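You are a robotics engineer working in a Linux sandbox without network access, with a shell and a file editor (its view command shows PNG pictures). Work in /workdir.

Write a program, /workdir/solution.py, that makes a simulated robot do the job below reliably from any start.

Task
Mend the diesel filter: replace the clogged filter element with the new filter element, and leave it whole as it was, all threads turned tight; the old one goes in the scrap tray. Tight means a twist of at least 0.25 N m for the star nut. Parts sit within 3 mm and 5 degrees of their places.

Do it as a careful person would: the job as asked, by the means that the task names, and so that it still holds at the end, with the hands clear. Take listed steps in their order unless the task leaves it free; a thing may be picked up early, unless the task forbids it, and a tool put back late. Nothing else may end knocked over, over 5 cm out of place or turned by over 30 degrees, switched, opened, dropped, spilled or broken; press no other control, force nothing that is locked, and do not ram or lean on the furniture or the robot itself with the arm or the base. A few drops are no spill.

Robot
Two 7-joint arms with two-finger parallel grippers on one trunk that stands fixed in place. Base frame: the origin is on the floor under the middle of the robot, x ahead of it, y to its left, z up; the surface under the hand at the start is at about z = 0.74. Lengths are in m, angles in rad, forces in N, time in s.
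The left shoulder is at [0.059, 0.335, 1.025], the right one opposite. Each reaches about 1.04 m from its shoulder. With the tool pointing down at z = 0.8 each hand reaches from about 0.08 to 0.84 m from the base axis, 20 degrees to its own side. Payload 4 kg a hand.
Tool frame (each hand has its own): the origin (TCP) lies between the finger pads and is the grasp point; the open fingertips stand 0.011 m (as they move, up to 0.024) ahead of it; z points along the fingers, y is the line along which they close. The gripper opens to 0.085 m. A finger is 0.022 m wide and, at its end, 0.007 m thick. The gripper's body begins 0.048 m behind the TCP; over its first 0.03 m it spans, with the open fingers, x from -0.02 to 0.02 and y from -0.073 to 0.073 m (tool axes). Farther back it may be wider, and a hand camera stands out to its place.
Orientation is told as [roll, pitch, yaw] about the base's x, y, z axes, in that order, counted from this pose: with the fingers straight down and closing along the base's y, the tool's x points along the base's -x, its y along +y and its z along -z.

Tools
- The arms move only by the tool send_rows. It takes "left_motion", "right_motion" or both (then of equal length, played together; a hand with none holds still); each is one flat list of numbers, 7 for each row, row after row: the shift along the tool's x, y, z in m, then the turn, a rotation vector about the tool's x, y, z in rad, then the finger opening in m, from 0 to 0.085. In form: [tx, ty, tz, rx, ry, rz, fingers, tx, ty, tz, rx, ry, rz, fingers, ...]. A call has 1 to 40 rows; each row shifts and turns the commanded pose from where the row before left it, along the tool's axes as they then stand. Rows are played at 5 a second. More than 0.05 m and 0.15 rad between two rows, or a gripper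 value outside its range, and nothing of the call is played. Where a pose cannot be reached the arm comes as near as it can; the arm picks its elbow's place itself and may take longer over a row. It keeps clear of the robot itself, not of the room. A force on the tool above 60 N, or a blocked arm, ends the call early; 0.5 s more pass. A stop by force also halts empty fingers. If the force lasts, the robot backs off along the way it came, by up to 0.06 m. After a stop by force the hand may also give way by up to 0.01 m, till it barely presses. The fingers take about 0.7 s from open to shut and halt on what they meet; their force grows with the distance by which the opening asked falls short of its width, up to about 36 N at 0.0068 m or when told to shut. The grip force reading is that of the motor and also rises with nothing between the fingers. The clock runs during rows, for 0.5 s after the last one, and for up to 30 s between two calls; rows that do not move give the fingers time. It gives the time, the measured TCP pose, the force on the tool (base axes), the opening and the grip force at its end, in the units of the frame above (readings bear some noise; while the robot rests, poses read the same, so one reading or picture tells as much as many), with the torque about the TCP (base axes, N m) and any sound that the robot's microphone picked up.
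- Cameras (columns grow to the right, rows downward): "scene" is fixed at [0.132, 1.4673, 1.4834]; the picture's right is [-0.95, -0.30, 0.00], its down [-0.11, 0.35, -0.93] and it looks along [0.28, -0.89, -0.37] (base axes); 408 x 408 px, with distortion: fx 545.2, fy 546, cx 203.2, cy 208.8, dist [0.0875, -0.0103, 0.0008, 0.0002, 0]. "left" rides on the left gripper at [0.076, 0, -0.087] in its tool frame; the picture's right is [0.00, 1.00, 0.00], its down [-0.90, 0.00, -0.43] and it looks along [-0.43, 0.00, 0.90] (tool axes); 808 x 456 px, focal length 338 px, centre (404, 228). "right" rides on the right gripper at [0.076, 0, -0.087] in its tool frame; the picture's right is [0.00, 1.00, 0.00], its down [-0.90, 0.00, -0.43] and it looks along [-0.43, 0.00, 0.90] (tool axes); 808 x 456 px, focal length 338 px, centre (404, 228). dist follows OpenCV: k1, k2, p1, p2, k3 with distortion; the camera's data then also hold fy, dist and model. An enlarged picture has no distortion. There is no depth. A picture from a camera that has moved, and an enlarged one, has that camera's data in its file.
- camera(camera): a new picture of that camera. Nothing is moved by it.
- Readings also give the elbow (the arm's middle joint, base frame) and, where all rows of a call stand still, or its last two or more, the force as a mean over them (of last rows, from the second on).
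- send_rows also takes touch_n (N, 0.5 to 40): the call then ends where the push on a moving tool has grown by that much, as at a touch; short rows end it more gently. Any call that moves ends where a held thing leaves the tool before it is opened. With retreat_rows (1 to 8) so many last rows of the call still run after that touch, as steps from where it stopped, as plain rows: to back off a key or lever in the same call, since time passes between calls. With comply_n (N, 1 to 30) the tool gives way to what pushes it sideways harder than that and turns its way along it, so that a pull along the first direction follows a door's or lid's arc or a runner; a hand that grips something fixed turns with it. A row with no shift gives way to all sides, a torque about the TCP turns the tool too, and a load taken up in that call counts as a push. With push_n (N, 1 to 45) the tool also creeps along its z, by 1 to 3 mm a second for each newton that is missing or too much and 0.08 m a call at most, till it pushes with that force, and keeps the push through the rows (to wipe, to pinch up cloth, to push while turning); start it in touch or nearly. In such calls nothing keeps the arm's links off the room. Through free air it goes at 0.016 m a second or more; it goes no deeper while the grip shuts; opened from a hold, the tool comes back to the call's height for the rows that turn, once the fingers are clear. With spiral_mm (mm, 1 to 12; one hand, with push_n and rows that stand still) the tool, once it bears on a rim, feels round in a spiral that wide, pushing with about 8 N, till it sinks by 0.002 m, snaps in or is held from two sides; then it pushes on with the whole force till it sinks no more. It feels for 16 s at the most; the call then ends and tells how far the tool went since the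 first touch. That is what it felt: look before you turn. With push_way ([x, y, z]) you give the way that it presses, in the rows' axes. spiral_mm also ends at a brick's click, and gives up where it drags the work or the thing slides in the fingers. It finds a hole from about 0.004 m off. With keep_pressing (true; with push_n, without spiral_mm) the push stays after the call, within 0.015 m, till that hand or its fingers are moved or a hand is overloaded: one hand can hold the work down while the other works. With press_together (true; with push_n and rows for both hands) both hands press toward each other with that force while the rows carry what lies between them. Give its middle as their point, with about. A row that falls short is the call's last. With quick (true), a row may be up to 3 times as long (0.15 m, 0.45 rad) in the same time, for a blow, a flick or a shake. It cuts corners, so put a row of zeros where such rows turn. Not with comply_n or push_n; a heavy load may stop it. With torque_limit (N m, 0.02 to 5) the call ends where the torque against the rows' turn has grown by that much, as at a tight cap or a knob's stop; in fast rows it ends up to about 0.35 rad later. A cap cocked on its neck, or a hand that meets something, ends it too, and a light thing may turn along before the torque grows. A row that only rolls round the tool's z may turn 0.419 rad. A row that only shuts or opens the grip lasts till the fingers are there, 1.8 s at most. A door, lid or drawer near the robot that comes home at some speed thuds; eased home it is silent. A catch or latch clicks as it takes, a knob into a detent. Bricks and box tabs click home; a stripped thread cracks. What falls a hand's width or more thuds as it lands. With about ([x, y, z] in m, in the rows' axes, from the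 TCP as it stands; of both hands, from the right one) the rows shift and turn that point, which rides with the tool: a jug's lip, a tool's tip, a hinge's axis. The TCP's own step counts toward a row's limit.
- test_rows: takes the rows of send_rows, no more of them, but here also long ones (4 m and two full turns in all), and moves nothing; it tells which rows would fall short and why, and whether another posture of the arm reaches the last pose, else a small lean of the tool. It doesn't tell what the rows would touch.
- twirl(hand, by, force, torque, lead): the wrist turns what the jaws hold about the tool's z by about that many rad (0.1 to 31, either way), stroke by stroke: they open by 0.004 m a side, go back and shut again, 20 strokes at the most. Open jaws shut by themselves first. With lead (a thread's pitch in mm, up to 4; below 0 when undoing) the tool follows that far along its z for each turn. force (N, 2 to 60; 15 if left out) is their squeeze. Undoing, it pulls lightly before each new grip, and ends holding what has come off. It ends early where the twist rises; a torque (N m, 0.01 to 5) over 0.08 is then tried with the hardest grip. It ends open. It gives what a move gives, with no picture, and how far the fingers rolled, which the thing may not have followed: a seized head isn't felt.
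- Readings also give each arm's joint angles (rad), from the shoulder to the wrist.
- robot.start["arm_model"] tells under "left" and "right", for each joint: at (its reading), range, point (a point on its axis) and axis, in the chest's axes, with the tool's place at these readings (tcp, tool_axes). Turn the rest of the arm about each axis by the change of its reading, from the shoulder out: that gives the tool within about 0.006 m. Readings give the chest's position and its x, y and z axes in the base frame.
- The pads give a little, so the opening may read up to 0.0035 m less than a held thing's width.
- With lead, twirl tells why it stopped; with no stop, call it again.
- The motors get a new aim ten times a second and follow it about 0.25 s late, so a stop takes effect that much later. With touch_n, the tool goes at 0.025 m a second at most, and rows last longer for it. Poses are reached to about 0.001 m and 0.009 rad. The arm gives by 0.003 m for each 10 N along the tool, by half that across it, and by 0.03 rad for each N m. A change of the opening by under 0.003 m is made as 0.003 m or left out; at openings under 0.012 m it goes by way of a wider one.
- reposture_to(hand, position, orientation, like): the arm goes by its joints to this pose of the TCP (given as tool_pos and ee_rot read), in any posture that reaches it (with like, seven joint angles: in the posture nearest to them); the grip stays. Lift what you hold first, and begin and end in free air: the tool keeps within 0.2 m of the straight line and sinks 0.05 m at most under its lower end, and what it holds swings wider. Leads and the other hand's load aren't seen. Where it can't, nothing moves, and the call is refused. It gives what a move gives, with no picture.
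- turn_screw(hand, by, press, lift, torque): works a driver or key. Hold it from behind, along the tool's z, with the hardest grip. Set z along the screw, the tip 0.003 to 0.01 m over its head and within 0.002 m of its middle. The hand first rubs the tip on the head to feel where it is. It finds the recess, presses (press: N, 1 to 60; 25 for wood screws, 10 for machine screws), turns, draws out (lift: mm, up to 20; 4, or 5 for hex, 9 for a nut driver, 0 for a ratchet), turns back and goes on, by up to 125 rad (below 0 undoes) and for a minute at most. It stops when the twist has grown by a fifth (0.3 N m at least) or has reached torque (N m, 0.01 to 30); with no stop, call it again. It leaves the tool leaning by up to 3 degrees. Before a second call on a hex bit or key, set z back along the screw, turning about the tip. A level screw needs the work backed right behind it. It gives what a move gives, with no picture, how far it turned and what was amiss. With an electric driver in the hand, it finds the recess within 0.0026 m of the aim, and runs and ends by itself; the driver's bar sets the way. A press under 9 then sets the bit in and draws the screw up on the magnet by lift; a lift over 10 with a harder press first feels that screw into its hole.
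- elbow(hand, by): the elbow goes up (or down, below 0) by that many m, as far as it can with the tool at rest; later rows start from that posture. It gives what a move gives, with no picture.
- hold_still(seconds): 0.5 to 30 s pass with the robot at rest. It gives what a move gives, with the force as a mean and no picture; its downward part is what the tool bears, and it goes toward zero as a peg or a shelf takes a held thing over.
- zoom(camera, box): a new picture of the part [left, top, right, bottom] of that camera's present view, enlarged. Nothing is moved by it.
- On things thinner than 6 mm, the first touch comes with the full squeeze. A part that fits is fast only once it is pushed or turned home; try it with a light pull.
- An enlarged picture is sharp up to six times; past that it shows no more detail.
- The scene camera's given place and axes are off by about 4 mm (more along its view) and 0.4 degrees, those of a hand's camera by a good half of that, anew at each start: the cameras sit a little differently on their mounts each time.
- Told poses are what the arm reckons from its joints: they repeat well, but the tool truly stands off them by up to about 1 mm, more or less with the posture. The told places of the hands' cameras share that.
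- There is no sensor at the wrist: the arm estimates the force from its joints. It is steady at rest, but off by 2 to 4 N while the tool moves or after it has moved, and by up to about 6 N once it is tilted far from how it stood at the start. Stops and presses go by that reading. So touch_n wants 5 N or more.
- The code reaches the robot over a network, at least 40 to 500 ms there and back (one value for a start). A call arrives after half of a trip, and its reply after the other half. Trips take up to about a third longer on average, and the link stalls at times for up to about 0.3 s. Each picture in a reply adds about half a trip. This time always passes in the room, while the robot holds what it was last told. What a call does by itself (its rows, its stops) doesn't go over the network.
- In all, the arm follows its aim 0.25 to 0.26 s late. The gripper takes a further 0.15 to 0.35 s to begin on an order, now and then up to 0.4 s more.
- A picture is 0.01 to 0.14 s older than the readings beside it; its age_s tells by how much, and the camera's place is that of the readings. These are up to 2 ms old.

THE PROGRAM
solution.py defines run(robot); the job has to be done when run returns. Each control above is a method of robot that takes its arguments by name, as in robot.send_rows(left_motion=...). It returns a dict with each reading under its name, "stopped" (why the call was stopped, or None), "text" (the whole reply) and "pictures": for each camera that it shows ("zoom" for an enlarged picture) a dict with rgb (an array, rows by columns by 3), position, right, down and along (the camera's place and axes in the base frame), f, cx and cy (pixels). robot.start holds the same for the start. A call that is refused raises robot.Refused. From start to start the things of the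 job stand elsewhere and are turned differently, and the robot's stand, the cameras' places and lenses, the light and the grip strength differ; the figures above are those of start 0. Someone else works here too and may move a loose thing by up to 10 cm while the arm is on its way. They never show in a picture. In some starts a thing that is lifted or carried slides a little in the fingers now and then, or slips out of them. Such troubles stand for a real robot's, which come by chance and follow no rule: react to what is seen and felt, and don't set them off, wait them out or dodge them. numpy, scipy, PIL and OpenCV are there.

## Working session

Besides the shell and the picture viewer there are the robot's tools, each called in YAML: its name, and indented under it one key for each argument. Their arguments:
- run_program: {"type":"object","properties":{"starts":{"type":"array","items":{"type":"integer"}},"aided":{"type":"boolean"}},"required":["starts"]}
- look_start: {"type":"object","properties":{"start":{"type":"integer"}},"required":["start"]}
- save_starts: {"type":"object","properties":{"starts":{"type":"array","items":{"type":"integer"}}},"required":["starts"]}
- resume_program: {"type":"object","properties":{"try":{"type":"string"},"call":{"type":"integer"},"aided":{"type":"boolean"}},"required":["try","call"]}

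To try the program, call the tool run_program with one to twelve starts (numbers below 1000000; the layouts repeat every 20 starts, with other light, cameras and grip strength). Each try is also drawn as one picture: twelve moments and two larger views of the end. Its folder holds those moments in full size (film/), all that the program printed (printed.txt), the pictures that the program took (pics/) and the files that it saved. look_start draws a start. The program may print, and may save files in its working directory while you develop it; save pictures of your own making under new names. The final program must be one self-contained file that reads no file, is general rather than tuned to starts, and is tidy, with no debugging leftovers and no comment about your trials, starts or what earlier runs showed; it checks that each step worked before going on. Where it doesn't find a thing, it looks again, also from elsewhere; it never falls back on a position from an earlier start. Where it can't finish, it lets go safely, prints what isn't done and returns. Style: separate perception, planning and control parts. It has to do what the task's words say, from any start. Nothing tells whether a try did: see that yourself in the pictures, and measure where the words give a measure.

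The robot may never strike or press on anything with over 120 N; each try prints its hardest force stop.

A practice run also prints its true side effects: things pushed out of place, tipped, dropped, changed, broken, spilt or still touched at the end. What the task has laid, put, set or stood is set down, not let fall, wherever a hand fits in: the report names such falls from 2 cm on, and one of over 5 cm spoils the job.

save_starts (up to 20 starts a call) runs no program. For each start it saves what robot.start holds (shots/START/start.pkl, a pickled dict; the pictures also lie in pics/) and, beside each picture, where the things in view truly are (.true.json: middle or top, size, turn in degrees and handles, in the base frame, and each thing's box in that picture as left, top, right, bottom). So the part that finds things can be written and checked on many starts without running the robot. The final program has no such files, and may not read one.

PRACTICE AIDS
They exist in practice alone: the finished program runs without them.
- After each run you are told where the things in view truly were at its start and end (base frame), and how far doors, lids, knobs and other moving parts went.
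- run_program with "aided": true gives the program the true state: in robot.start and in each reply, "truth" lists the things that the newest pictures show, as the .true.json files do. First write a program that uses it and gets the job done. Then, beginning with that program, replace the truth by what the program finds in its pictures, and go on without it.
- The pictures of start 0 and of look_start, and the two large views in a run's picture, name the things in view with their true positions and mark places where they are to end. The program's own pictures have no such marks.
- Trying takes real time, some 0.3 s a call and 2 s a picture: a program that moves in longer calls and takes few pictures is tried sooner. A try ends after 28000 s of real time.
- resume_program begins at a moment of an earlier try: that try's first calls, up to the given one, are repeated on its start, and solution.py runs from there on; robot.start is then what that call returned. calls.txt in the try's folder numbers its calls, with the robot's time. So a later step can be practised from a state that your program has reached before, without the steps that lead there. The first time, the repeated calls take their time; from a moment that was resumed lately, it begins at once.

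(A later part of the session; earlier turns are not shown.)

```bash
cd /workdir; cat dev/mock.py; cat dev/trace.py; cat dev/build.sh; cat dev/lg.sh
```

```text
# kinematic mock with a fake Finder (real one on the start picture). usage: mock.py [slip=p] [mover=p] [seed=n] starts...
import pickle,json,glob,sys,os,numpy as np,time
os.system('/workdir/dev/build.sh dev /tmp/sol.py >/dev/null')
exec(compile(open('/tmp/sol.py').read(),'/tmp/sol.py','exec'))
_SAVE=False
OPT={k:float(v) for k,v in (a.split('=') for a in sys.argv[1:] if '=' in a)}
PARTS={p.name:p for p in (BOARD,TRAY,BOWL,OLD_ELEMENT,NEW_ELEMENT,PLATE,DOME,NUT)}
class World:
    class Refused(Exception): pass
    def __init__(s,n):
        s.rng=np.random.default_rng(n+1000*int(OPT.get('seed',0)))
        s.start=pickle.load(open(f'/workdir/shots/{n%20}/start.pkl','rb')); s.d=dict(s.start); s.d.pop('pictures')
        s.P={}
        for f in glob.glob(f'/workdir/shots/{n%20}/pics/*.true.json'):
            for t in json.load(open(f))['things']:
                if t['name'] in _NAMES:
                    P=PARTS[_NAMES[t['name']]]
                    s.P[P]=Pose.upright(np.array(t['top'])-[0,0,.004] if P is TRAY else at_height(t['centre'],t['foot_top_z'][0]),np.radians(t['yaw']+(90 if P in(BOWL,BOARD,TRAY) else 0)))
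        f=at_height(s.P[DOME].p,.752); s.P[BOWL]=Pose(f); s.P[BOARD]=Pose(f+[.07,0,-.012])
        for P in (OLD_ELEMENT,PLATE,DOME,NUT): s.P[P]=Pose(f+P.seat*UP,s.P[P].R if P in s.P else np.eye(3))
        s.tool={h:Pose(s.d[h+'_tool_pos'],Rotation.from_euler('xyz',s.d[h+'_ee_rot']).as_matrix()@TOOL_DOWN) for h in('left','right')}
        s.j7={h:s.d[h+'_joint angles'][-1] for h in s.tool}; s.w=.085; s.asked=.085; s.held=None; s.thread=-0.3; s.t=0; s.engaged=True
        p=s.start['pictures']['left']; s.cam=s.tool['left'].inverse()@Pose(p['position'],np.column_stack([p[k] for k in('right','down','along')]))
        s.warn=set(); s.moved=False; s.maxD=0; s.minD=9
    def on_stud(s,P): return flat_distance(s.P[P].p,s.P[BOWL].p)<(1.4*MM if P is s.held else 3*MM) and s.P[P].p[2]+P.mouth<s.P[BOWL].p[2]+.165
    def floor(s,P,pose):
        f=s.P[BOWL].p; d=flat_distance(pose.p,f)
        if d<1.4*MM or (d<4*MM and pose.p[2]+P.mouth<f[2]+.162): return f[2]+P.seat+(NUT_TRAVEL if P is NUT else 0)
        if d<P.radius: return f[2]+.165-P.mouth
        if np.all(abs(s.P[TRAY].to_local(pose.p)[:2])<[.06,.07]): return .756
        return .752 if np.all(abs(s.P[BOARD].to_local(pose.p)[:2])<[.16,.4]) else .74
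    def drop(s,why):
        P=s.held; s.held=None; pose=s.P[P]
        if P is NUT and s.engaged: return
        z=s.floor(P,pose)
        if pose.p[2]-z>.02: s.warn.add(f'{why} {P.name} fell {pose.p[2]-z:.3f}')
        s.P[P]=Pose.upright(at_height(s.P[BOWL].p if flat_distance(pose.p,s.P[BOWL].p)<4*MM else pose.p,z),pose.yaw)
    def fingers(s,w):
        T=s.tool['left']; s.asked=w
        if s.held and w>s.held.grip_width: s.drop('released')
        if not s.held:
            s.w=w
            for P in (NUT,DOME,PLATE,OLD_ELEMENT,NEW_ELEMENT):
                if w<P.grip_width and np.linalg.norm(s.P[P].p+P.grip_height*UP-T.p)<.008:
                    s.held=P; s.w=P.grip_width; s.inh=T.inverse()@s.P[P]; s.z0=T.p[2]
                    if not s.on_stud(P): s.inh=pose_in_hand(P,s.P[P],T)
                    s.slip=s.rng.uniform(.003,.03) if s.rng.random()<OPT.get('slip',0) else 9
                    break
    def twist(s): return .12+(max(0,-s.thread)*1.4 if s.engaged and s.held is NUT else 0)
    def reply(s,stopped=None,text=''):
        d=dict(s.d,stopped=stopped,text=text or stopped or '',time=s.t,left_width=round(s.w,4),left_moment=[0,0,round(s.twist()+s.rng.normal(0,.1),2)])
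        for h,T in s.tool.items():
            d[h+'_tool_pos']=list(T.p.round(4)); d[h+'_ee_rot']=list(Rotation.from_matrix(T.R@TOOL_DOWN).as_euler('xyz').round(3)); d[h+'_joint angles']=[0]*6+[round(s.j7[h],3)]
        return d
    def hold_still(s,seconds): s.t+=seconds; return s.reply()
    def send_rows(s,**k):
        h='left' if 'left_motion' in k else 'right'; sg=1 if h=='left' else -1
        m=np.reshape(k[h+'_motion'],(-1,7)); assert 1<=len(m)<=40; piv=np.array(k.get('about',[0,0,0.])); s.t+=.8; tw0=s.twist()
        if h=='left' and not s.moved and s.rng.random()<OPT.get('mover',0):
            c=[P for P in (NEW_ELEMENT,NUT,DOME,PLATE) if P is not s.held and flat_distance(s.P[P].p,s.P[BOWL].p)>.05]; P=c[s.rng.integers(len(c))]
            if s.tool[h].p[2]>.93:
                q=s.P[P].shifted(at_height(s.rng.uniform(-.07,.07,2),0))
                if flat_distance(q.p,s.P[BOWL].p)>.14 and all(flat_distance(q.p,s.P[o].p)>.09 for o in c if o is not P):
                    s.P[P]=Pose(at_height(q.p,s.floor(P,q)),q.R); s.moved=True; _log('*** moved',P.name,s.P[P].p)
        for r in m:
            assert np.linalg.norm(r[:3])<=.05 and (np.linalg.norm(r[3:6])<=.15 or (abs(r[5])<=.419 and not r[:5].any())) and 0<=r[6]<=.085,r
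            s.t+=max(.2,np.linalg.norm(r[:3])/.025*('touch_n' in k),abs(r[5])/1.15)
            n=int(max(np.linalg.norm(r[:3])/.0005*('touch_n' in k),1))
            for _ in range(n):
                T0=s.tool[h]; T=T0@Pose(piv+r[:3]/n,rotation(r[3:6]/n))@Pose(-piv)
                dy=nearest_angle(T.yaw-T0.yaw,0); D=np.linalg.norm(T.p-.31*T.R[:,2]-SHOULDERS[h]); j=s.j7[h]+sg*(heading(T.p,h)-heading(T0.p,h)-dy)
                if h=='left': s.maxD=max(s.maxD,D); s.minD=min(s.minD,D)
                if D>.73 or D<.28 or abs(j)>max(3.07,abs(s.j7[h])+.02): s.warn.add(f'reach {_stack()} D={D:.3f} j7={j:.2f}'); return s.reply(text='out of reach')
                P=s.held if h=='left' else None; hit=False
                if P is NUT and s.engaged:
                    s.thread+=dy; z=s.P[BOWL].p[2]+NUT.seat+max(s.thread,0)*NUT_PITCH/TURN
                    s.P[P]=Pose.upright(at_height(s.P[BOWL].p,z),(T@s.inh).yaw); hit=abs((T@s.inh).p[2]-z)>1.7*MM
                    if s.thread>6*TURN: s.engaged=False
                    if s.twist()>1.3: s.warn.add('overtight')
                    if s.twist()-tw0>k.get('torque_limit',9): s.tool[h]=T; s.j7[h]=j; return s.reply('the torque grew by the amount asked')
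                elif P:
                    pose=T@s.inh; z=s.floor(P,s.P[P]); hit=pose.p[2]<z-.0005 and T.p[2]<T0.p[2]
                    if P is NUT and dy<0 and s.on_stud(P) and pose.p[2]<z+.0003: s.engaged=True; s.thread=6*TURN
                    if not hit: s.P[P]=pose
                    if flat_distance(pose.p,s.P[BOWL].p)>.005 and flat_distance(pose.p,s.P[BOWL].p)<P.radius+.004 and pose.p[2]<s.P[BOWL].p[2]+.16: s.warn.add(f'{P.name} hits stud {_stack()}')
                    if T.p[2]-s.z0>s.slip: s.drop('slip'); s.w=0; _log('*** slip'); s.tool[h]=T; s.j7[h]=j; return s.reply('the held thing left the tool')
                if h=='left':
                    for Q in (NEW_ELEMENT,OLD_ELEMENT,NUT,DOME,PLATE):
                        q=s.P[Q].p
                        if Q is not P and flat_distance(q,T.p)>.06 and hand_clearance(T,s.w,np.array([[*q[:2],Q.radius,q[2]+Q.height]]))<0: s.warn.add(f'hand near {Q.name} {_stack()}')
                if hit and 'touch_n' in k: return s.reply('the force on the tool changed by as much as was asked')
                s.tool[h]=T; s.j7[h]=j
            if h=='left' and r[6]!=s.asked: s.fingers(r[6]); s.t+=1
        if 'spiral_mm' in k:
            sh=at_height(s.P[BOWL].p-s.P[s.held].p,-.003)
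            if np.linalg.norm(sh[:2])<.004: s.tool[h]=s.tool[h].shifted(sh); s.P[s.held]=s.tool[h]@s.inh
        return s.reply()
    def camera(s,camera,box=None):
        c=s.tool['left']@s.cam; f,cx,cy=338,404,228; s.t+=.3
        if box: assert 0<=box[0]<box[2]<=808 and 0<=box[1]<box[3]<=456,box; k=808/(box[2]-box[0]); f,cx,cy=f*k,(cx-box[0])*k,(cy-box[1])*k
        return dict(s.reply(),pictures={'zoom' if box else camera:dict(rgb=np.zeros((456,808,3),np.uint8),position=c.p,right=c.R[:,0],down=c.R[:,1],along=c.R[:,2],f=f,cx=cx,cy=cy)})
    zoom=camera
def fake(v): return v.rgb[200,400].sum()==0
def vis(self,part,pose):
    pts=facing_edges(Body(part.shape,pose),self.view)[0]; return in_sight(pts,self.view,self.screens).mean()
_loc=Finder._candidates; _merit=Finder.merit; _share=Finder.share; _fit=fit
def cands(self,part,guess,radius,spread,count):
    if not fake(self.view): yield from _loc(self,part,guess,radius,spread,count); return
    t=W.P[PARTS[part.name]]
    if flat_distance(t.p,guess.p)<radius+.002 and abs(t.p[2]-guess.p[2])<.007:
        t=t.shifted(W.rng.normal(0,OPT.get('noise',.0004),3))
        yield Pose(t.p,rotation((nearest_angle(t.yaw,guess.yaw,part.period)-t.yaw)*UP)@t.R if part.period else guess.R)
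def merit(self,part,pose):
    if not fake(self.view): return _merit(self,part,pose)
    v=vis(self,part,pose)
    if v<part.least_visible+.1: _log('      (visible',part.name,round(v,2),')')
    return v*(v>part.least_visible)
def share(self,colour,points):
    if not fake(self.view): return _share(self,colour,points)
    seen=_share(self,colour,points)[0]; return seen,seen*(colour=='wood')
def fit(bodies,views,*a,**k):
    if not fake(views[0]): _fit(bodies,views,*a,**k)
Finder._candidates=cands; Finder.merit=merit; Finder.share=share
_adapt=Palette.adapt; Palette.adapt=lambda s,v,b: None if fake(v) else _adapt(s,v,b)
Eye.calibrate=lambda s,*a: W.P[BOWL]
for n in [int(a) for a in sys.argv[1:] if '=' not in a]:
    os.makedirs(f'/tmp/m/{n}',exist_ok=True); os.chdir(f'/tmp/m/{n}'); W=World(n); t=time.time(); _print(n,end=' ')
    run(W); f=W.P[BOWL].p
    ok=all(np.linalg.norm(W.P[P].p-f-P.seat*UP)<.002 for P in (NEW_ELEMENT,PLATE,DOME,NUT)) and abs(W.P[OLD_ELEMENT].p[2]-.756)<1e-3
    _print(f'   ok={ok} twist={-W.thread*1.4:.2f} sim={W.t:.0f} calls={_N} cpu={time.time()-t:.0f} D={W.minD:.3f}..{W.maxD:.3f}',*W.warn)


# ---- development tracing ----
import sys as _sys, time as _time, pickle as _pickle, traceback as _tb
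_LOG = None; _TR = {}; _N = [0, 0]; _T0 = _time.time(); _SAVE = True; _M = [None]
_NAMES = {'filter dome': 'dome', 'star nut': 'star nut', 'diesel filter bowl': 'filter bowl', 'pressure plate': 'pressure plate',
          'clogged filter element': 'clogged element', 'new filter element': 'new element', 'filter job board': 'board', 'filter scrap': 'scrap tray'}
def _log(*a): print(*a, file=_LOG, flush=True)
def _f(v, k=1, n=4): return ' '.join(f'{x * k:.{n}f}' for x in v)
def _stack():
    out = []; f = _sys._getframe(2)
    while f:
        n = f.f_code.co_name
        if not n.startswith(('_', '<')) and n not in ('run', 'attempt', 'call') and f.f_globals is globals(): out.append(n)
        f = f.f_back
    return '/'.join(out[::-1])
def _truth(d):
    for t in d.get('truth') or []:
        if t['name'] in _NAMES or 'spring' in t['name']:
            c = t.get('centre', t.get('top')); z = t.get('foot_top_z', [c[2]])[0]
            v = (c[0], c[1], z, t['yaw'], t.get('tilt', 0)); n = _NAMES.get(t['name'], t['name'])
            if _TR.get(n) != v: _log('      T', n, *v)
            _TR[n] = v
class _Proxy:
    def __init__(s, r): s.r = r; s.start = r.start; s.Refused = r.Refused; s.last = r.start
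    def __getattr__(s, name):
        def call(**kw):
            d = getattr(s.r, name)(**kw); _N[0] += 1
            side = 'right' if 'right_motion' in kw else 'left'
            if name in ('camera', 'zoom'):
                _N[1] += 1; _log(f'{_N[0]} {name} #{_N[1]} {_stack()}'); _truth(d)
                if _SAVE:
                    p = dict(list(d['pictures'].values())[0]); p['png'] = cv2.imencode('.png', p.pop('rgb'))[1].tobytes(); L = s.last
                    tag = _stack().replace('/look', '').split('/')[-1]
                    p.update(tag=tag, truth=d.get('truth'), tcp=np.array(L['left_tool_pos']), width=L['left_width'], cam=kw['camera'],
                             R=Rotation.from_euler('xyz', L['left_ee_rot']).as_matrix() @ TOOL_DOWN, stack=_stack(),
                             mount=_M[0].eye.mount if _M[0] else None)
                    _pickle.dump(p, open(f'shot{_N[1]:03d}_{tag}.pkl', 'wb'))
                return d
            s.last = d; m = kw.get(side + '_motion'); o = {k: v for k, v in kw.items() if 'motion' not in k and k != 'about'}
            ex = [l.split('; the commanded')[0] for l in d['text'].split('\n') if l and not l.startswith(('time', 'left_', 'right_', 'chest', 'left joints', 'right joints'))]
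            _log(f"{_N[0]} t{d['time']:.0f}/{_time.time() - _T0:.0f} {_stack()} {len(m) // 7 if m else name} {o or ''} p {_f(d[side + '_tool_pos'])} r {_f(d[side + '_ee_rot'], n=3)}"
                 f" F {_f(d[side + '_ft_force'], n=1)} Mz {d[side + '_moment'][2]} w {d[side + '_width']} j7 {d[side + '_joint angles'][-1]}", *ex)
            return d
        return call
def _spy(cls, name):
    plain = getattr(cls, name)
    def _spied(s, part, guess, *a, **k):
        t = _time.process_time(); r = plain(s, part, guess, *a, **k); t = _time.process_time() - t
        v = _TR.get(part.name); e = ''
        if r is not None and v: e = 'err ' + _f(r.p - v[:3], 1e3, 1)
        if r is not None or t > .5 or _sys._getframe(1).f_code.co_name not in ('detect', '<listcomp>'):
            _log(f'      {name} {part.name} {t:.1f}s', f'NONE near {_f(guess.p)}' if r is None else f'{_f(r.p)} yaw {np.degrees(r.yaw):.1f} lean {np.degrees(r.lean):.1f} moved {_f(r.p - guess.p, 1e3, 1)} m {s.merit(part, r):.2f}', e)
        return r
    setattr(cls, name, _spied)
_spy(Finder, 'locate'); _spy(Finder, 'locate_held')
_init = Mender.__init__
def _new_init(s, robot): _init(s, robot); _M[0] = s
Mender.__init__ = _new_init
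_run = run; _print = print
def print(*a, **k):
    _print(*a, **k)
    if 'file' not in k: _log('>>>', *a)
def run(robot):
    global _LOG
    _LOG = open('log.txt', 'w'); _N[:] = 0, 0; _TR.clear(); _truth(robot.start)
    try: _run(_Proxy(robot))
    except Exception: print(_tb.format_exc())
    if _M[0]: _log('mount', _f(_M[0].eye.mount, 1e3, 1))
#!/bin/bash
# build.sh [dev] [out]: concatenates src/*.py (and the tracing tail) into solution.py
cd /workdir; out=${2:-solution.py}
cat src/[a-f]_*.py > $out
[ "$1" = dev ] && cat dev/trace.py >> $out
python3 -m py_compile $out && wc -l $out
#!/bin/bash
# lg.sh RUN from to : compact log between call numbers
awk -v a=$2 -v b=$3 '/^[0-9]+ /{n=$1} n>=a && n<=b' /workdir/runs/$1/log.txt | sed -E 's#/look/look##; s#^([0-9]+ t[0-9]+)/[0-9]+#\1#; s#[a-z_/]*/([a-z_]+/[a-z_]+/[a-z_]+)#\1#; s#0\.([0-9]{3,4})#.\1#g; s#stopped in row ([0-9]+) \(left hand\): #STOP\1 #; s#the force on the tool changed by as much as was asked#touch#; s#\(the readings are from after the stop\)##; s# r (-?\.00[0-9] ){2}# r #; s#^ +#  #' | cut -c1-${4:-190}
```

View /workdir/start0/pics/000_left.png

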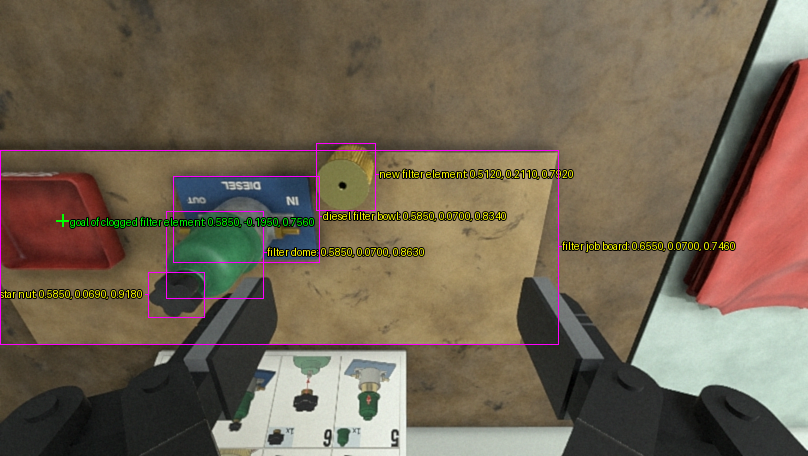

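View /workdir/start0/pics/000_scene.png

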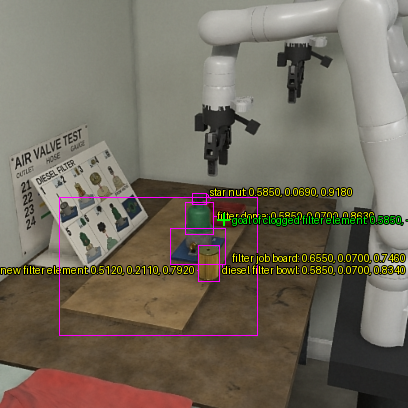

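```bash
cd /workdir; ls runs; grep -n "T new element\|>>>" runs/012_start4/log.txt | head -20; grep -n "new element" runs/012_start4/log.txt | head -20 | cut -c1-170
```

```text
002_start5
003_start5
004_start5
005_start5
006_start5
007_start5
008_start0
008_start1
008_start13
008_start14
008_start3
008_start4
008_start7
008_start9
009_start13
009_start4
009_start7
009_start9
010_start0
010_start12
010_start14
010_start3
011_start1
011_start10
011_start11
011_start15
011_start16
011_start17
011_start18
011_start2
011_start3
011_start4
011_start6
011_start8
012_start0
012_start18
012_start3
012_start4
013_start0
014_start18
015_start18
016_start18
017_start18
1:      T new element 0.58 0.223 0.752 7.0 0
116:>>> Trying again: the part slipped out of the fingers.
230:>>> Trying again: the fingers met something on the way to the new element.
237:      T new element 0.581 0.282 0.752 8.0 0
258:      T new element 0.598 0.042 0.923 -15.0 0
273:      T new element 0.636 0.021 0.778 -16.0 0
351:>>> Trying again: the dome stuck on the stud.
376:>>> Trying again: stopped in row 5 (left hand): the force on the tool passed its limit at 74 N (the readings are from after the stop); the commanded pose is now the measured one.
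381:>>> Trying again: stopped in row 5 (left hand): the force on the tool passed its limit at 92 N (the readings are from after the stop); the commanded pose is now the measured one.
385:>>> Trying again: stopped in row 5 (left hand): the force on the tool passed its limit at 82 N (the readings are from after the stop); the commanded pose is now the measured one.
389:>>> Trying again: stopped in row 5 (left hand): the force on the tool passed its limit at 85 N (the readings are from after the stop); the commanded pose is now the measured one.
393:>>> Trying again: stopped in row 5 (left hand): the force on the tool passed its limit at 79 N (the readings are from after the stop); the commanded pose is now the measured one.
397:>>> Trying again: stopped in row 5 (left hand): the force on the tool passed its limit at 85 N (the readings are from after the stop); the commanded pose is now the measured one.
400:>>> Stopped: stopped in row 5 (left hand): the force on the tool passed its limit at 85 N (the readings are from after the stop); the commanded pose is now the measured one. Not done: screw the star nut tight; check that the clogged element is still in the tray.
1:      T new element 0.58 0.223 0.752 7.0 0
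20:      locate new element 0.3s 0.5867 0.2241 0.7423 yaw -0.0 lean 0.0 moved -49.0 203.3 2.3 m 0.65 err 6.7 1.1 -9.7
21:      locate new element 0.2s 0.5813 0.2230 0.7508 yaw -0.0 lean 0.0 moved -54.4 202.2 -1.2 m 0.66 err 1.3 -0.0 -1.2
226:      locate new element 0.2s 0.5808 0.2234 0.7517 yaw -0.0 lean 0.0 moved -0.5 0.5 0.9 m 0.92 err 0.8 0.4 -0.3
230:>>> Trying again: the fingers met something on the way to the new element.
237:      T new element 0.581 0.282 0.752 8.0 0
238:      locate new element 0.1s NONE near 0.5808 0.2234 0.7517 
240:      locate new element 0.3s 0.5818 0.2824 0.7514 yaw -0.0 lean 0.0 moved 1.1 59.0 11.4 m 0.91 err 0.8 0.4 -0.6
241:      locate new element 0.1s 0.5819 0.2823 0.7516 yaw -0.0 lean 0.0 moved 1.2 58.9 -0.4 m 0.91 err 0.9 0.3 -0.4
246:      locate new element 0.2s 0.5818 0.2823 0.7516 yaw -0.0 lean 0.0 moved -0.1 -0.1 0.3 m 0.88 err 0.8 0.3 -0.4
250:      locate new element 0.1s 0.5814 0.2819 0.7517 yaw -0.0 lean 0.0 moved -0.4 -0.5 0.1 m 0.84 err 0.4 -0.1 -0.3
258:      T new element 0.598 0.042 0.923 -15.0 0
261:      locate new element 0.1s 0.5981 0.0424 0.9232 yaw -22.7 lean 0.3 moved 0.1 1.1 0.4 m 0.85 err 0.1 0.4 0.2
262:      locate new element 0.0s 0.5985 0.0422 0.9234 yaw -22.7 lean 0.4 moved 0.4 -0.2 0.2 m 0.84 err 0.5 0.2 0.4
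263:      locate_held new element 0.1s 0.5985 0.0422 0.9234 yaw -22.7 lean 0.4 moved 0.6 0.9 0.6 m 0.84 err 0.5 0.2 0.4
273:      T new element 0.636 0.021 0.778 -16.0 0
274:      locate new element 0.1s 0.6367 0.0209 0.7783 yaw -0.0 lean 0.0 moved 0.3 0.3 -0.2 m 0.61 err 0.7 -0.1 0.3
```

```bash
cd /workdir; dev/lg.sh 012_start0 14 48 200
```

```text
14 t40 lower_round/lower_to/feel 12 {'touch_n': 6.0} p .5852 .0671 .9371 r -.006 F -0.3 -0.3 1.3 Mz 0.24 w .0625 j7 2.449
15 zoom #6 grip_nut/close_on/glance
  locate star nut 0.3s .5854 .0687 .9056 yaw -18.2 lean 0.0 moved -0.0 0.1 0.0 m 0.86 err 0.4 -0.3 -0.4
16 t42 close_on/settle/move 2  p .5851 .0671 .9368 r -.006 F -1.5 -0.3 1.4 Mz 0.21 w .0625 j7 2.449
17 t44 grip_nut/close_on/set_fingers 1  p .5854 .0693 .9372 r .000 F -1.6 1.8 -1.3 Mz 0.06 w .0396 j7 2.445
18 t52 unscrew/turn_nut/roll 39  p .5850 .0684 .9381 r -1.262 F -5.3 2.6 1.9 Mz 0.03 w .0396 j7 -2.046
19 t54 grip_nut/release/set_fingers 1  p .5850 .0684 .9382 r -1.262 F -0.9 -0.6 -0.3 Mz 0.12 w .0625 j7 -2.046
20 t60 unscrew/grip_nut/roll 13  p .5851 .0676 .9375 r -.009 F -0.3 -0.4 -1.6 Mz 0.09 w .0625 j7 2.208
21 zoom #7 grip_nut/close_on/glance
  T dome .585 .069 .821 -90.0 0
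  T star nut .585 .069 .907 -162.0 0
  T filter bowl .585 .069 .752 -90.0 0
  locate star nut 0.3s .5857 .0675 .9067 yaw -90.4 lean 0.0 moved 2.1 -0.5 0.1 m 0.89 err 0.7 -1.5 -0.3
22 t61 close_on/settle/move 2  p .5852 .0663 .9368 r -.007 F -0.3 -0.2 -0.7 Mz 0.06 w .0625 j7 2.206
23 t62 close_on/settle/move 2  p .5852 .0663 .9368 r -.007 F -0.2 -0.2 -0.6 Mz 0.06 w .0625 j7 2.206
24 t63 close_on/settle/move 2  p .5852 .0663 .9368 r -.007 F -0.4 -0.3 -0.7 Mz 0.07 w .0625 j7 2.206
25 t64 close_on/settle/move 2  p .5864 .0660 .9373 r -.007 F -0.8 -1.3 -0.2 Mz 0.1 w .0625 j7 2.208
26 t66 grip_nut/close_on/set_fingers 1  p .5863 .0681 .9379 r -.004 F -1.6 2.7 2.7 Mz 0.12 w .0396 j7 2.206
27 t75 unscrew/turn_nut/roll 39  p .5856 .0669 .9388 r -1.270 F -6.1 3.7 2.3 Mz -0.01 w .0396 j7 -2.321
28 t76 grip_nut/release/set_fingers 1  p .5856 .0670 .9389 r -1.270 F -0.6 -0.4 -0.8 Mz 0.0 w .0625 j7 -2.321
29 t82 unscrew/grip_nut/roll 13  p .5861 .0656 .9372 r -.014 F -0.6 -1.3 -0.7 Mz 0.15 w .0625 j7 2.159
30 zoom #8 grip_nut/close_on/glance
  T dome .586 .068 .821 -90.0 0
  T star nut .585 .069 .908 125.0 0
  T filter bowl .586 .068 .752 -90.0 0
  locate star nut 0.3s .5858 .0669 .9076 yaw -163.1 lean 0.0 moved 1.6 -0.2 0.0 m 0.87 err 0.8 -2.1 -0.4
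31 t83 close_on/settle/move 2  p .5856 .0655 .9375 r -.024 F -0.4 -2.0 -1.3 Mz 0.14 w .0625 j7 2.168
32 t85 grip_nut/close_on/set_fingers 1  p .5858 .0675 .9379 r -.019 F -0.3 3.6 1.3 Mz 0.13 w .0396 j7 2.166
33 t94 unscrew/turn_nut/roll 39  p .5852 .0668 .9386 r -1.281 F -6.2 3.2 1.4 Mz 0.03 w .0396 j7 -2.407
34 t96 grip_nut/release/set_fingers 1  p .5852 .0668 .9386 r -1.281 F -1.7 -1.5 -0.9 Mz 0.03 w .0625 j7 -2.407
35 t101 unscrew/grip_nut/roll 13  p .5857 .0655 .9374 r -.026 F -1.2 0.2 -0.8 Mz 0.01 w .0625 j7 2.159
36 zoom #9 grip_nut/close_on/glance
  T dome .586 .067 .821 -89.0 0
  T star nut .586 .068 .909 53.0 0
  T filter bowl .586 .067 .752 -89.0 0
  locate star nut 0.3s .5863 .0659 .9088 yaw 124.5 lean 0.0 moved 2.4 -0.6 0.5 m 0.82 err 0.3 -2.1 -0.2
37 t102 close_on/settle/move 2  p .5859 .0643 .9374 r -.031 F -1.5 0.3 0.6 Mz -0.04 w .0625 j7 2.164
38 t104 grip_nut/close_on/set_fingers 1  p .5863 .0664 .9378 r -.028 F -0.1 1.7 0.4 Mz 0.08 w .0396 j7 2.162
39 t113 unscrew/turn_nut/roll 39  p .5860 .0656 .9389 r -1.290 F -5.2 4.5 2.9 Mz -0.06 w .0396 j7 -2.417
40 t115 grip_nut/release/set_fingers 1  p .5859 .0656 .9389 r -1.290 F 0.1 -0.3 -0.2 Mz 0.01 w .0622 j7 -2.417
41 t120 unscrew/grip_nut/roll 13  p .5857 .0644 .9376 r -.038 F -0.5 -1.3 0.1 Mz 0.1 w .0622 j7 2.166
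42 zoom #10 grip_nut/close_on/glance
  T dome .586 .066 .821 -89.0 0
  T star nut .587 .066 0.91 -20.0 0
  T filter bowl .586 .066 .752 -89.0 0
  locate star nut 0.3s .5867 .0647 .9096 yaw 52.0 lean 0.0 moved 2.1 -0.6 -0.3 m 0.84 err -0.3 -1.3 -0.4
43 t122 close_on/settle/move 2  p .5862 .0631 .9370 r -.044 F -1.3 0.1 0.3 Mz -0.01 w .0622 j7 2.171
44 t123 close_on/settle/move 2  p .5863 .0632 .9370 r -.044 F -1.1 0.2 -0.1 Mz 0.02 w .0622 j7 2.171
45 t125 grip_nut/close_on/set_fingers 1  p .5865 .0653 .9376 r -.040 F -2.2 3.2 4.1 Mz 0.11 w .0396 j7 2.169
46 t133 unscrew/turn_nut/roll 39  p .5868 .0642 .9386 r -1.298 F -5.2 3.6 2.1 Mz 0.01 w .0396 j7 -2.426
47 t135 grip_nut/release/set_fingers 1  p .5867 .0642 .9387 r -1.300 F 0.1 -1.0 -0.5 Mz 0.06 w .0622 j7 -2.426
48 t140 unscrew/grip_nut/roll 13  p .5864 .0638 .9373 r -.048 F -0.2 -0.2 0.3 Mz 0.18 w .0622 j7 2.173
```

```bash
cd /workdir; sed -n 222,240p runs/012_start4/log.txt | cut -c1-210; sed -n 108,118p runs/012_start4/log.txt | cut -c1-210
```

```text
153 t325/1117 put_on/pick/hover_over/travel/move 3  p 0.6070 -0.2350 0.9702 r -0.003 -0.543 -0.288 F -0.1 -0.3 -1.5 Mz -0.27 w 0.078 j7 2.105
154 t331/1124 put_on/pick/hover_over/travel/move 27  p 0.5822 0.2222 0.9708 r 0.000 0.005 2.930 F -0.8 -0.4 -1.0 Mz 0.02 w 0.078 j7 -0.548
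155 t332/1126 put_on/pick/hover_over/travel/move 4  p 0.5829 0.2224 0.8968 r -0.002 0.000 2.929 F -0.6 -0.1 -1.2 Mz -0.07 w 0.078 j7 -0.607
156 zoom #29 put_on/pick/hover_over/sight/glance/look/look
      locate new element 0.2s 0.5808 0.2234 0.7517 yaw -0.0 lean 0.0 moved -0.5 0.5 0.9 m 0.92 err 0.8 0.4 -0.3
157 t333/1129 put_on/pick/lower_round/move 1  p 0.5818 0.2230 0.8829 r -0.002 0.001 2.929 F 0.0 -0.6 0.8 Mz -0.12 w 0.078 j7 -0.628
158 t336/1135 put_on/pick/lower_round/lower_to/feel 12 {'touch_n': 6.0} p 0.5821 0.2225 0.8451 r -0.004 0.000 2.929 F -1.7 -1.6 1.0 Mz -0.03 w 0.0783 j7 -0.654 stopped in row 12 (left hand): the force on the to
159 t338/1140 put_on/pick/lower_round/lower_to/feel 3 {'touch_n': 6.0} p 0.5824 0.2232 0.8445 r -0.012 0.002 2.932 F -1.4 -1.0 0.8 Mz 0.01 w 0.0783 j7 -0.66 stopped in row 3 (left hand): the force on the tool c
>>> Trying again: the fingers met something on the way to the new element.
160 t339/1144 regroup/set_fingers 1  p 0.5825 0.2232 0.8437 r 0.002 0.004 2.932 F -0.9 1.0 -0.3 Mz -0.1 w 0.0853 j7 -0.653
161 t340/1145 regroup/wait hold_still {'seconds': 1.0} p 0.5826 0.2232 0.8438 r 0.000 0.004 2.932 F -0.8 1.0 -0.3 Mz -0.1 w 0.0853 j7 -0.653
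162 t342/1147 regroup/rise_to/move 3  p 0.5817 0.2227 0.9248 r 0.002 0.004 2.932 F 0.2 2.0 -0.6 Mz -0.16 w 0.0853 j7 -0.585
163 t342/1148 put_on/pick/hover_over/travel/move 2  p 0.5820 0.2230 0.8963 r 0.000 0.004 2.932 F -1.6 0.5 -0.6 Mz -0.08 w 0.0853 j7 -0.604
164 t344/1150 put_on/pick/hover_over/set_fingers 1  p 0.5820 0.2230 0.8964 r 0.000 0.004 2.932 F -1.7 0.4 -0.6 Mz -0.08 w 0.0783 j7 -0.604
165 zoom #30 put_on/pick/hover_over/sight/glance/look/look
      T new element 0.581 0.282 0.752 8.0 0
      locate new element 0.1s NONE near 0.5808 0.2234 0.7517 
166 camera #31 put_on/pick/hover_over/sight/look/look
      locate new element 0.3s 0.5818 0.2824 0.7514 yaw -0.0 lean 0.0 moved 1.1 59.0 11.4 m 0.91 err 0.8 0.4 -0.6
      locate star nut 0.3s 0.6363 0.0203 0.9131 yaw -163.4 lean 0.0 moved -0.2 1.1 0.6 m 0.85 err 1.3 -0.7 0.1
74 t184/714 take_off/pick/unscrew/grip_nut/close_on/settle/move 2  p 0.6362 0.0193 0.9434 r 0.000 0.003 -0.037 F -0.3 -0.5 -1.6 Mz 0.05 w 0.0624 j7 2.375
75 t186/723 take_off/pick/unscrew/grip_nut/close_on/set_fingers 1  p 0.6366 0.0194 0.9435 r 0.000 0.003 -0.037 F 0.2 0.0 -0.9 Mz -0.08 w 0.0397 j7 2.377
76 t194/793 take_off/pick/unscrew/turn_nut/roll 39  p 0.6350 0.0190 0.9443 r 0.002 -0.004 -1.297 F -0.6 -2.1 -0.4 Mz -0.07 w 0.0397 j7 -2.447
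77 t196/802 take_off/pick/unscrew/feel 5 {'touch_n': 5.0} p 0.6359 0.0202 0.9503 r 0.002 -0.002 -1.298 F 0.8 0.3 -2.4 Mz -0.06 w 0.0397 j7 -2.44
78 t197/804 take_off/pick/draw_off_stud/feel 1 {'touch_n': 12.0} p 0.6355 0.0203 0.9543 r 0.000 -0.002 -1.300 F 0.5 -0.5 -1.9 Mz -0.14 w 0.0397 j7 -2.436
79 t198/807 take_off/park/carry/travel/move 1  p 0.6355 0.0205 0.9594 r 0.000 -0.002 -1.300 F -0.7 -0.2 -1.5 Mz -0.16 w 0.0397 j7 -2.435
80 t202/816 take_off/park/carry/travel/move 19  p 0.4625 0.0245 0.9589 r 0.000 0.007 2.938 F 0.6 -0.5 0.0 Mz 0.02 w 0.0232 j7 -0.869 heard: thud stopped in row 16 (left hand): the held thing left the tool
>>> Trying again: the part slipped out of the fingers.
81 t204/819 regroup/set_fingers 1  p 0.4624 0.0243 0.9593 r 0.000 0.007 2.938 F -0.2 0.0 -0.8 Mz -0.04 w 0.0853 j7 -0.867
82 t205/821 regroup/wait hold_still {'seconds': 1.0} p 0.4624 0.0243 0.9593 r 0.000 0.007 2.938 F -0.1 0.0 -0.7 Mz -0.05 w 0.0853 j7 -0.867
```

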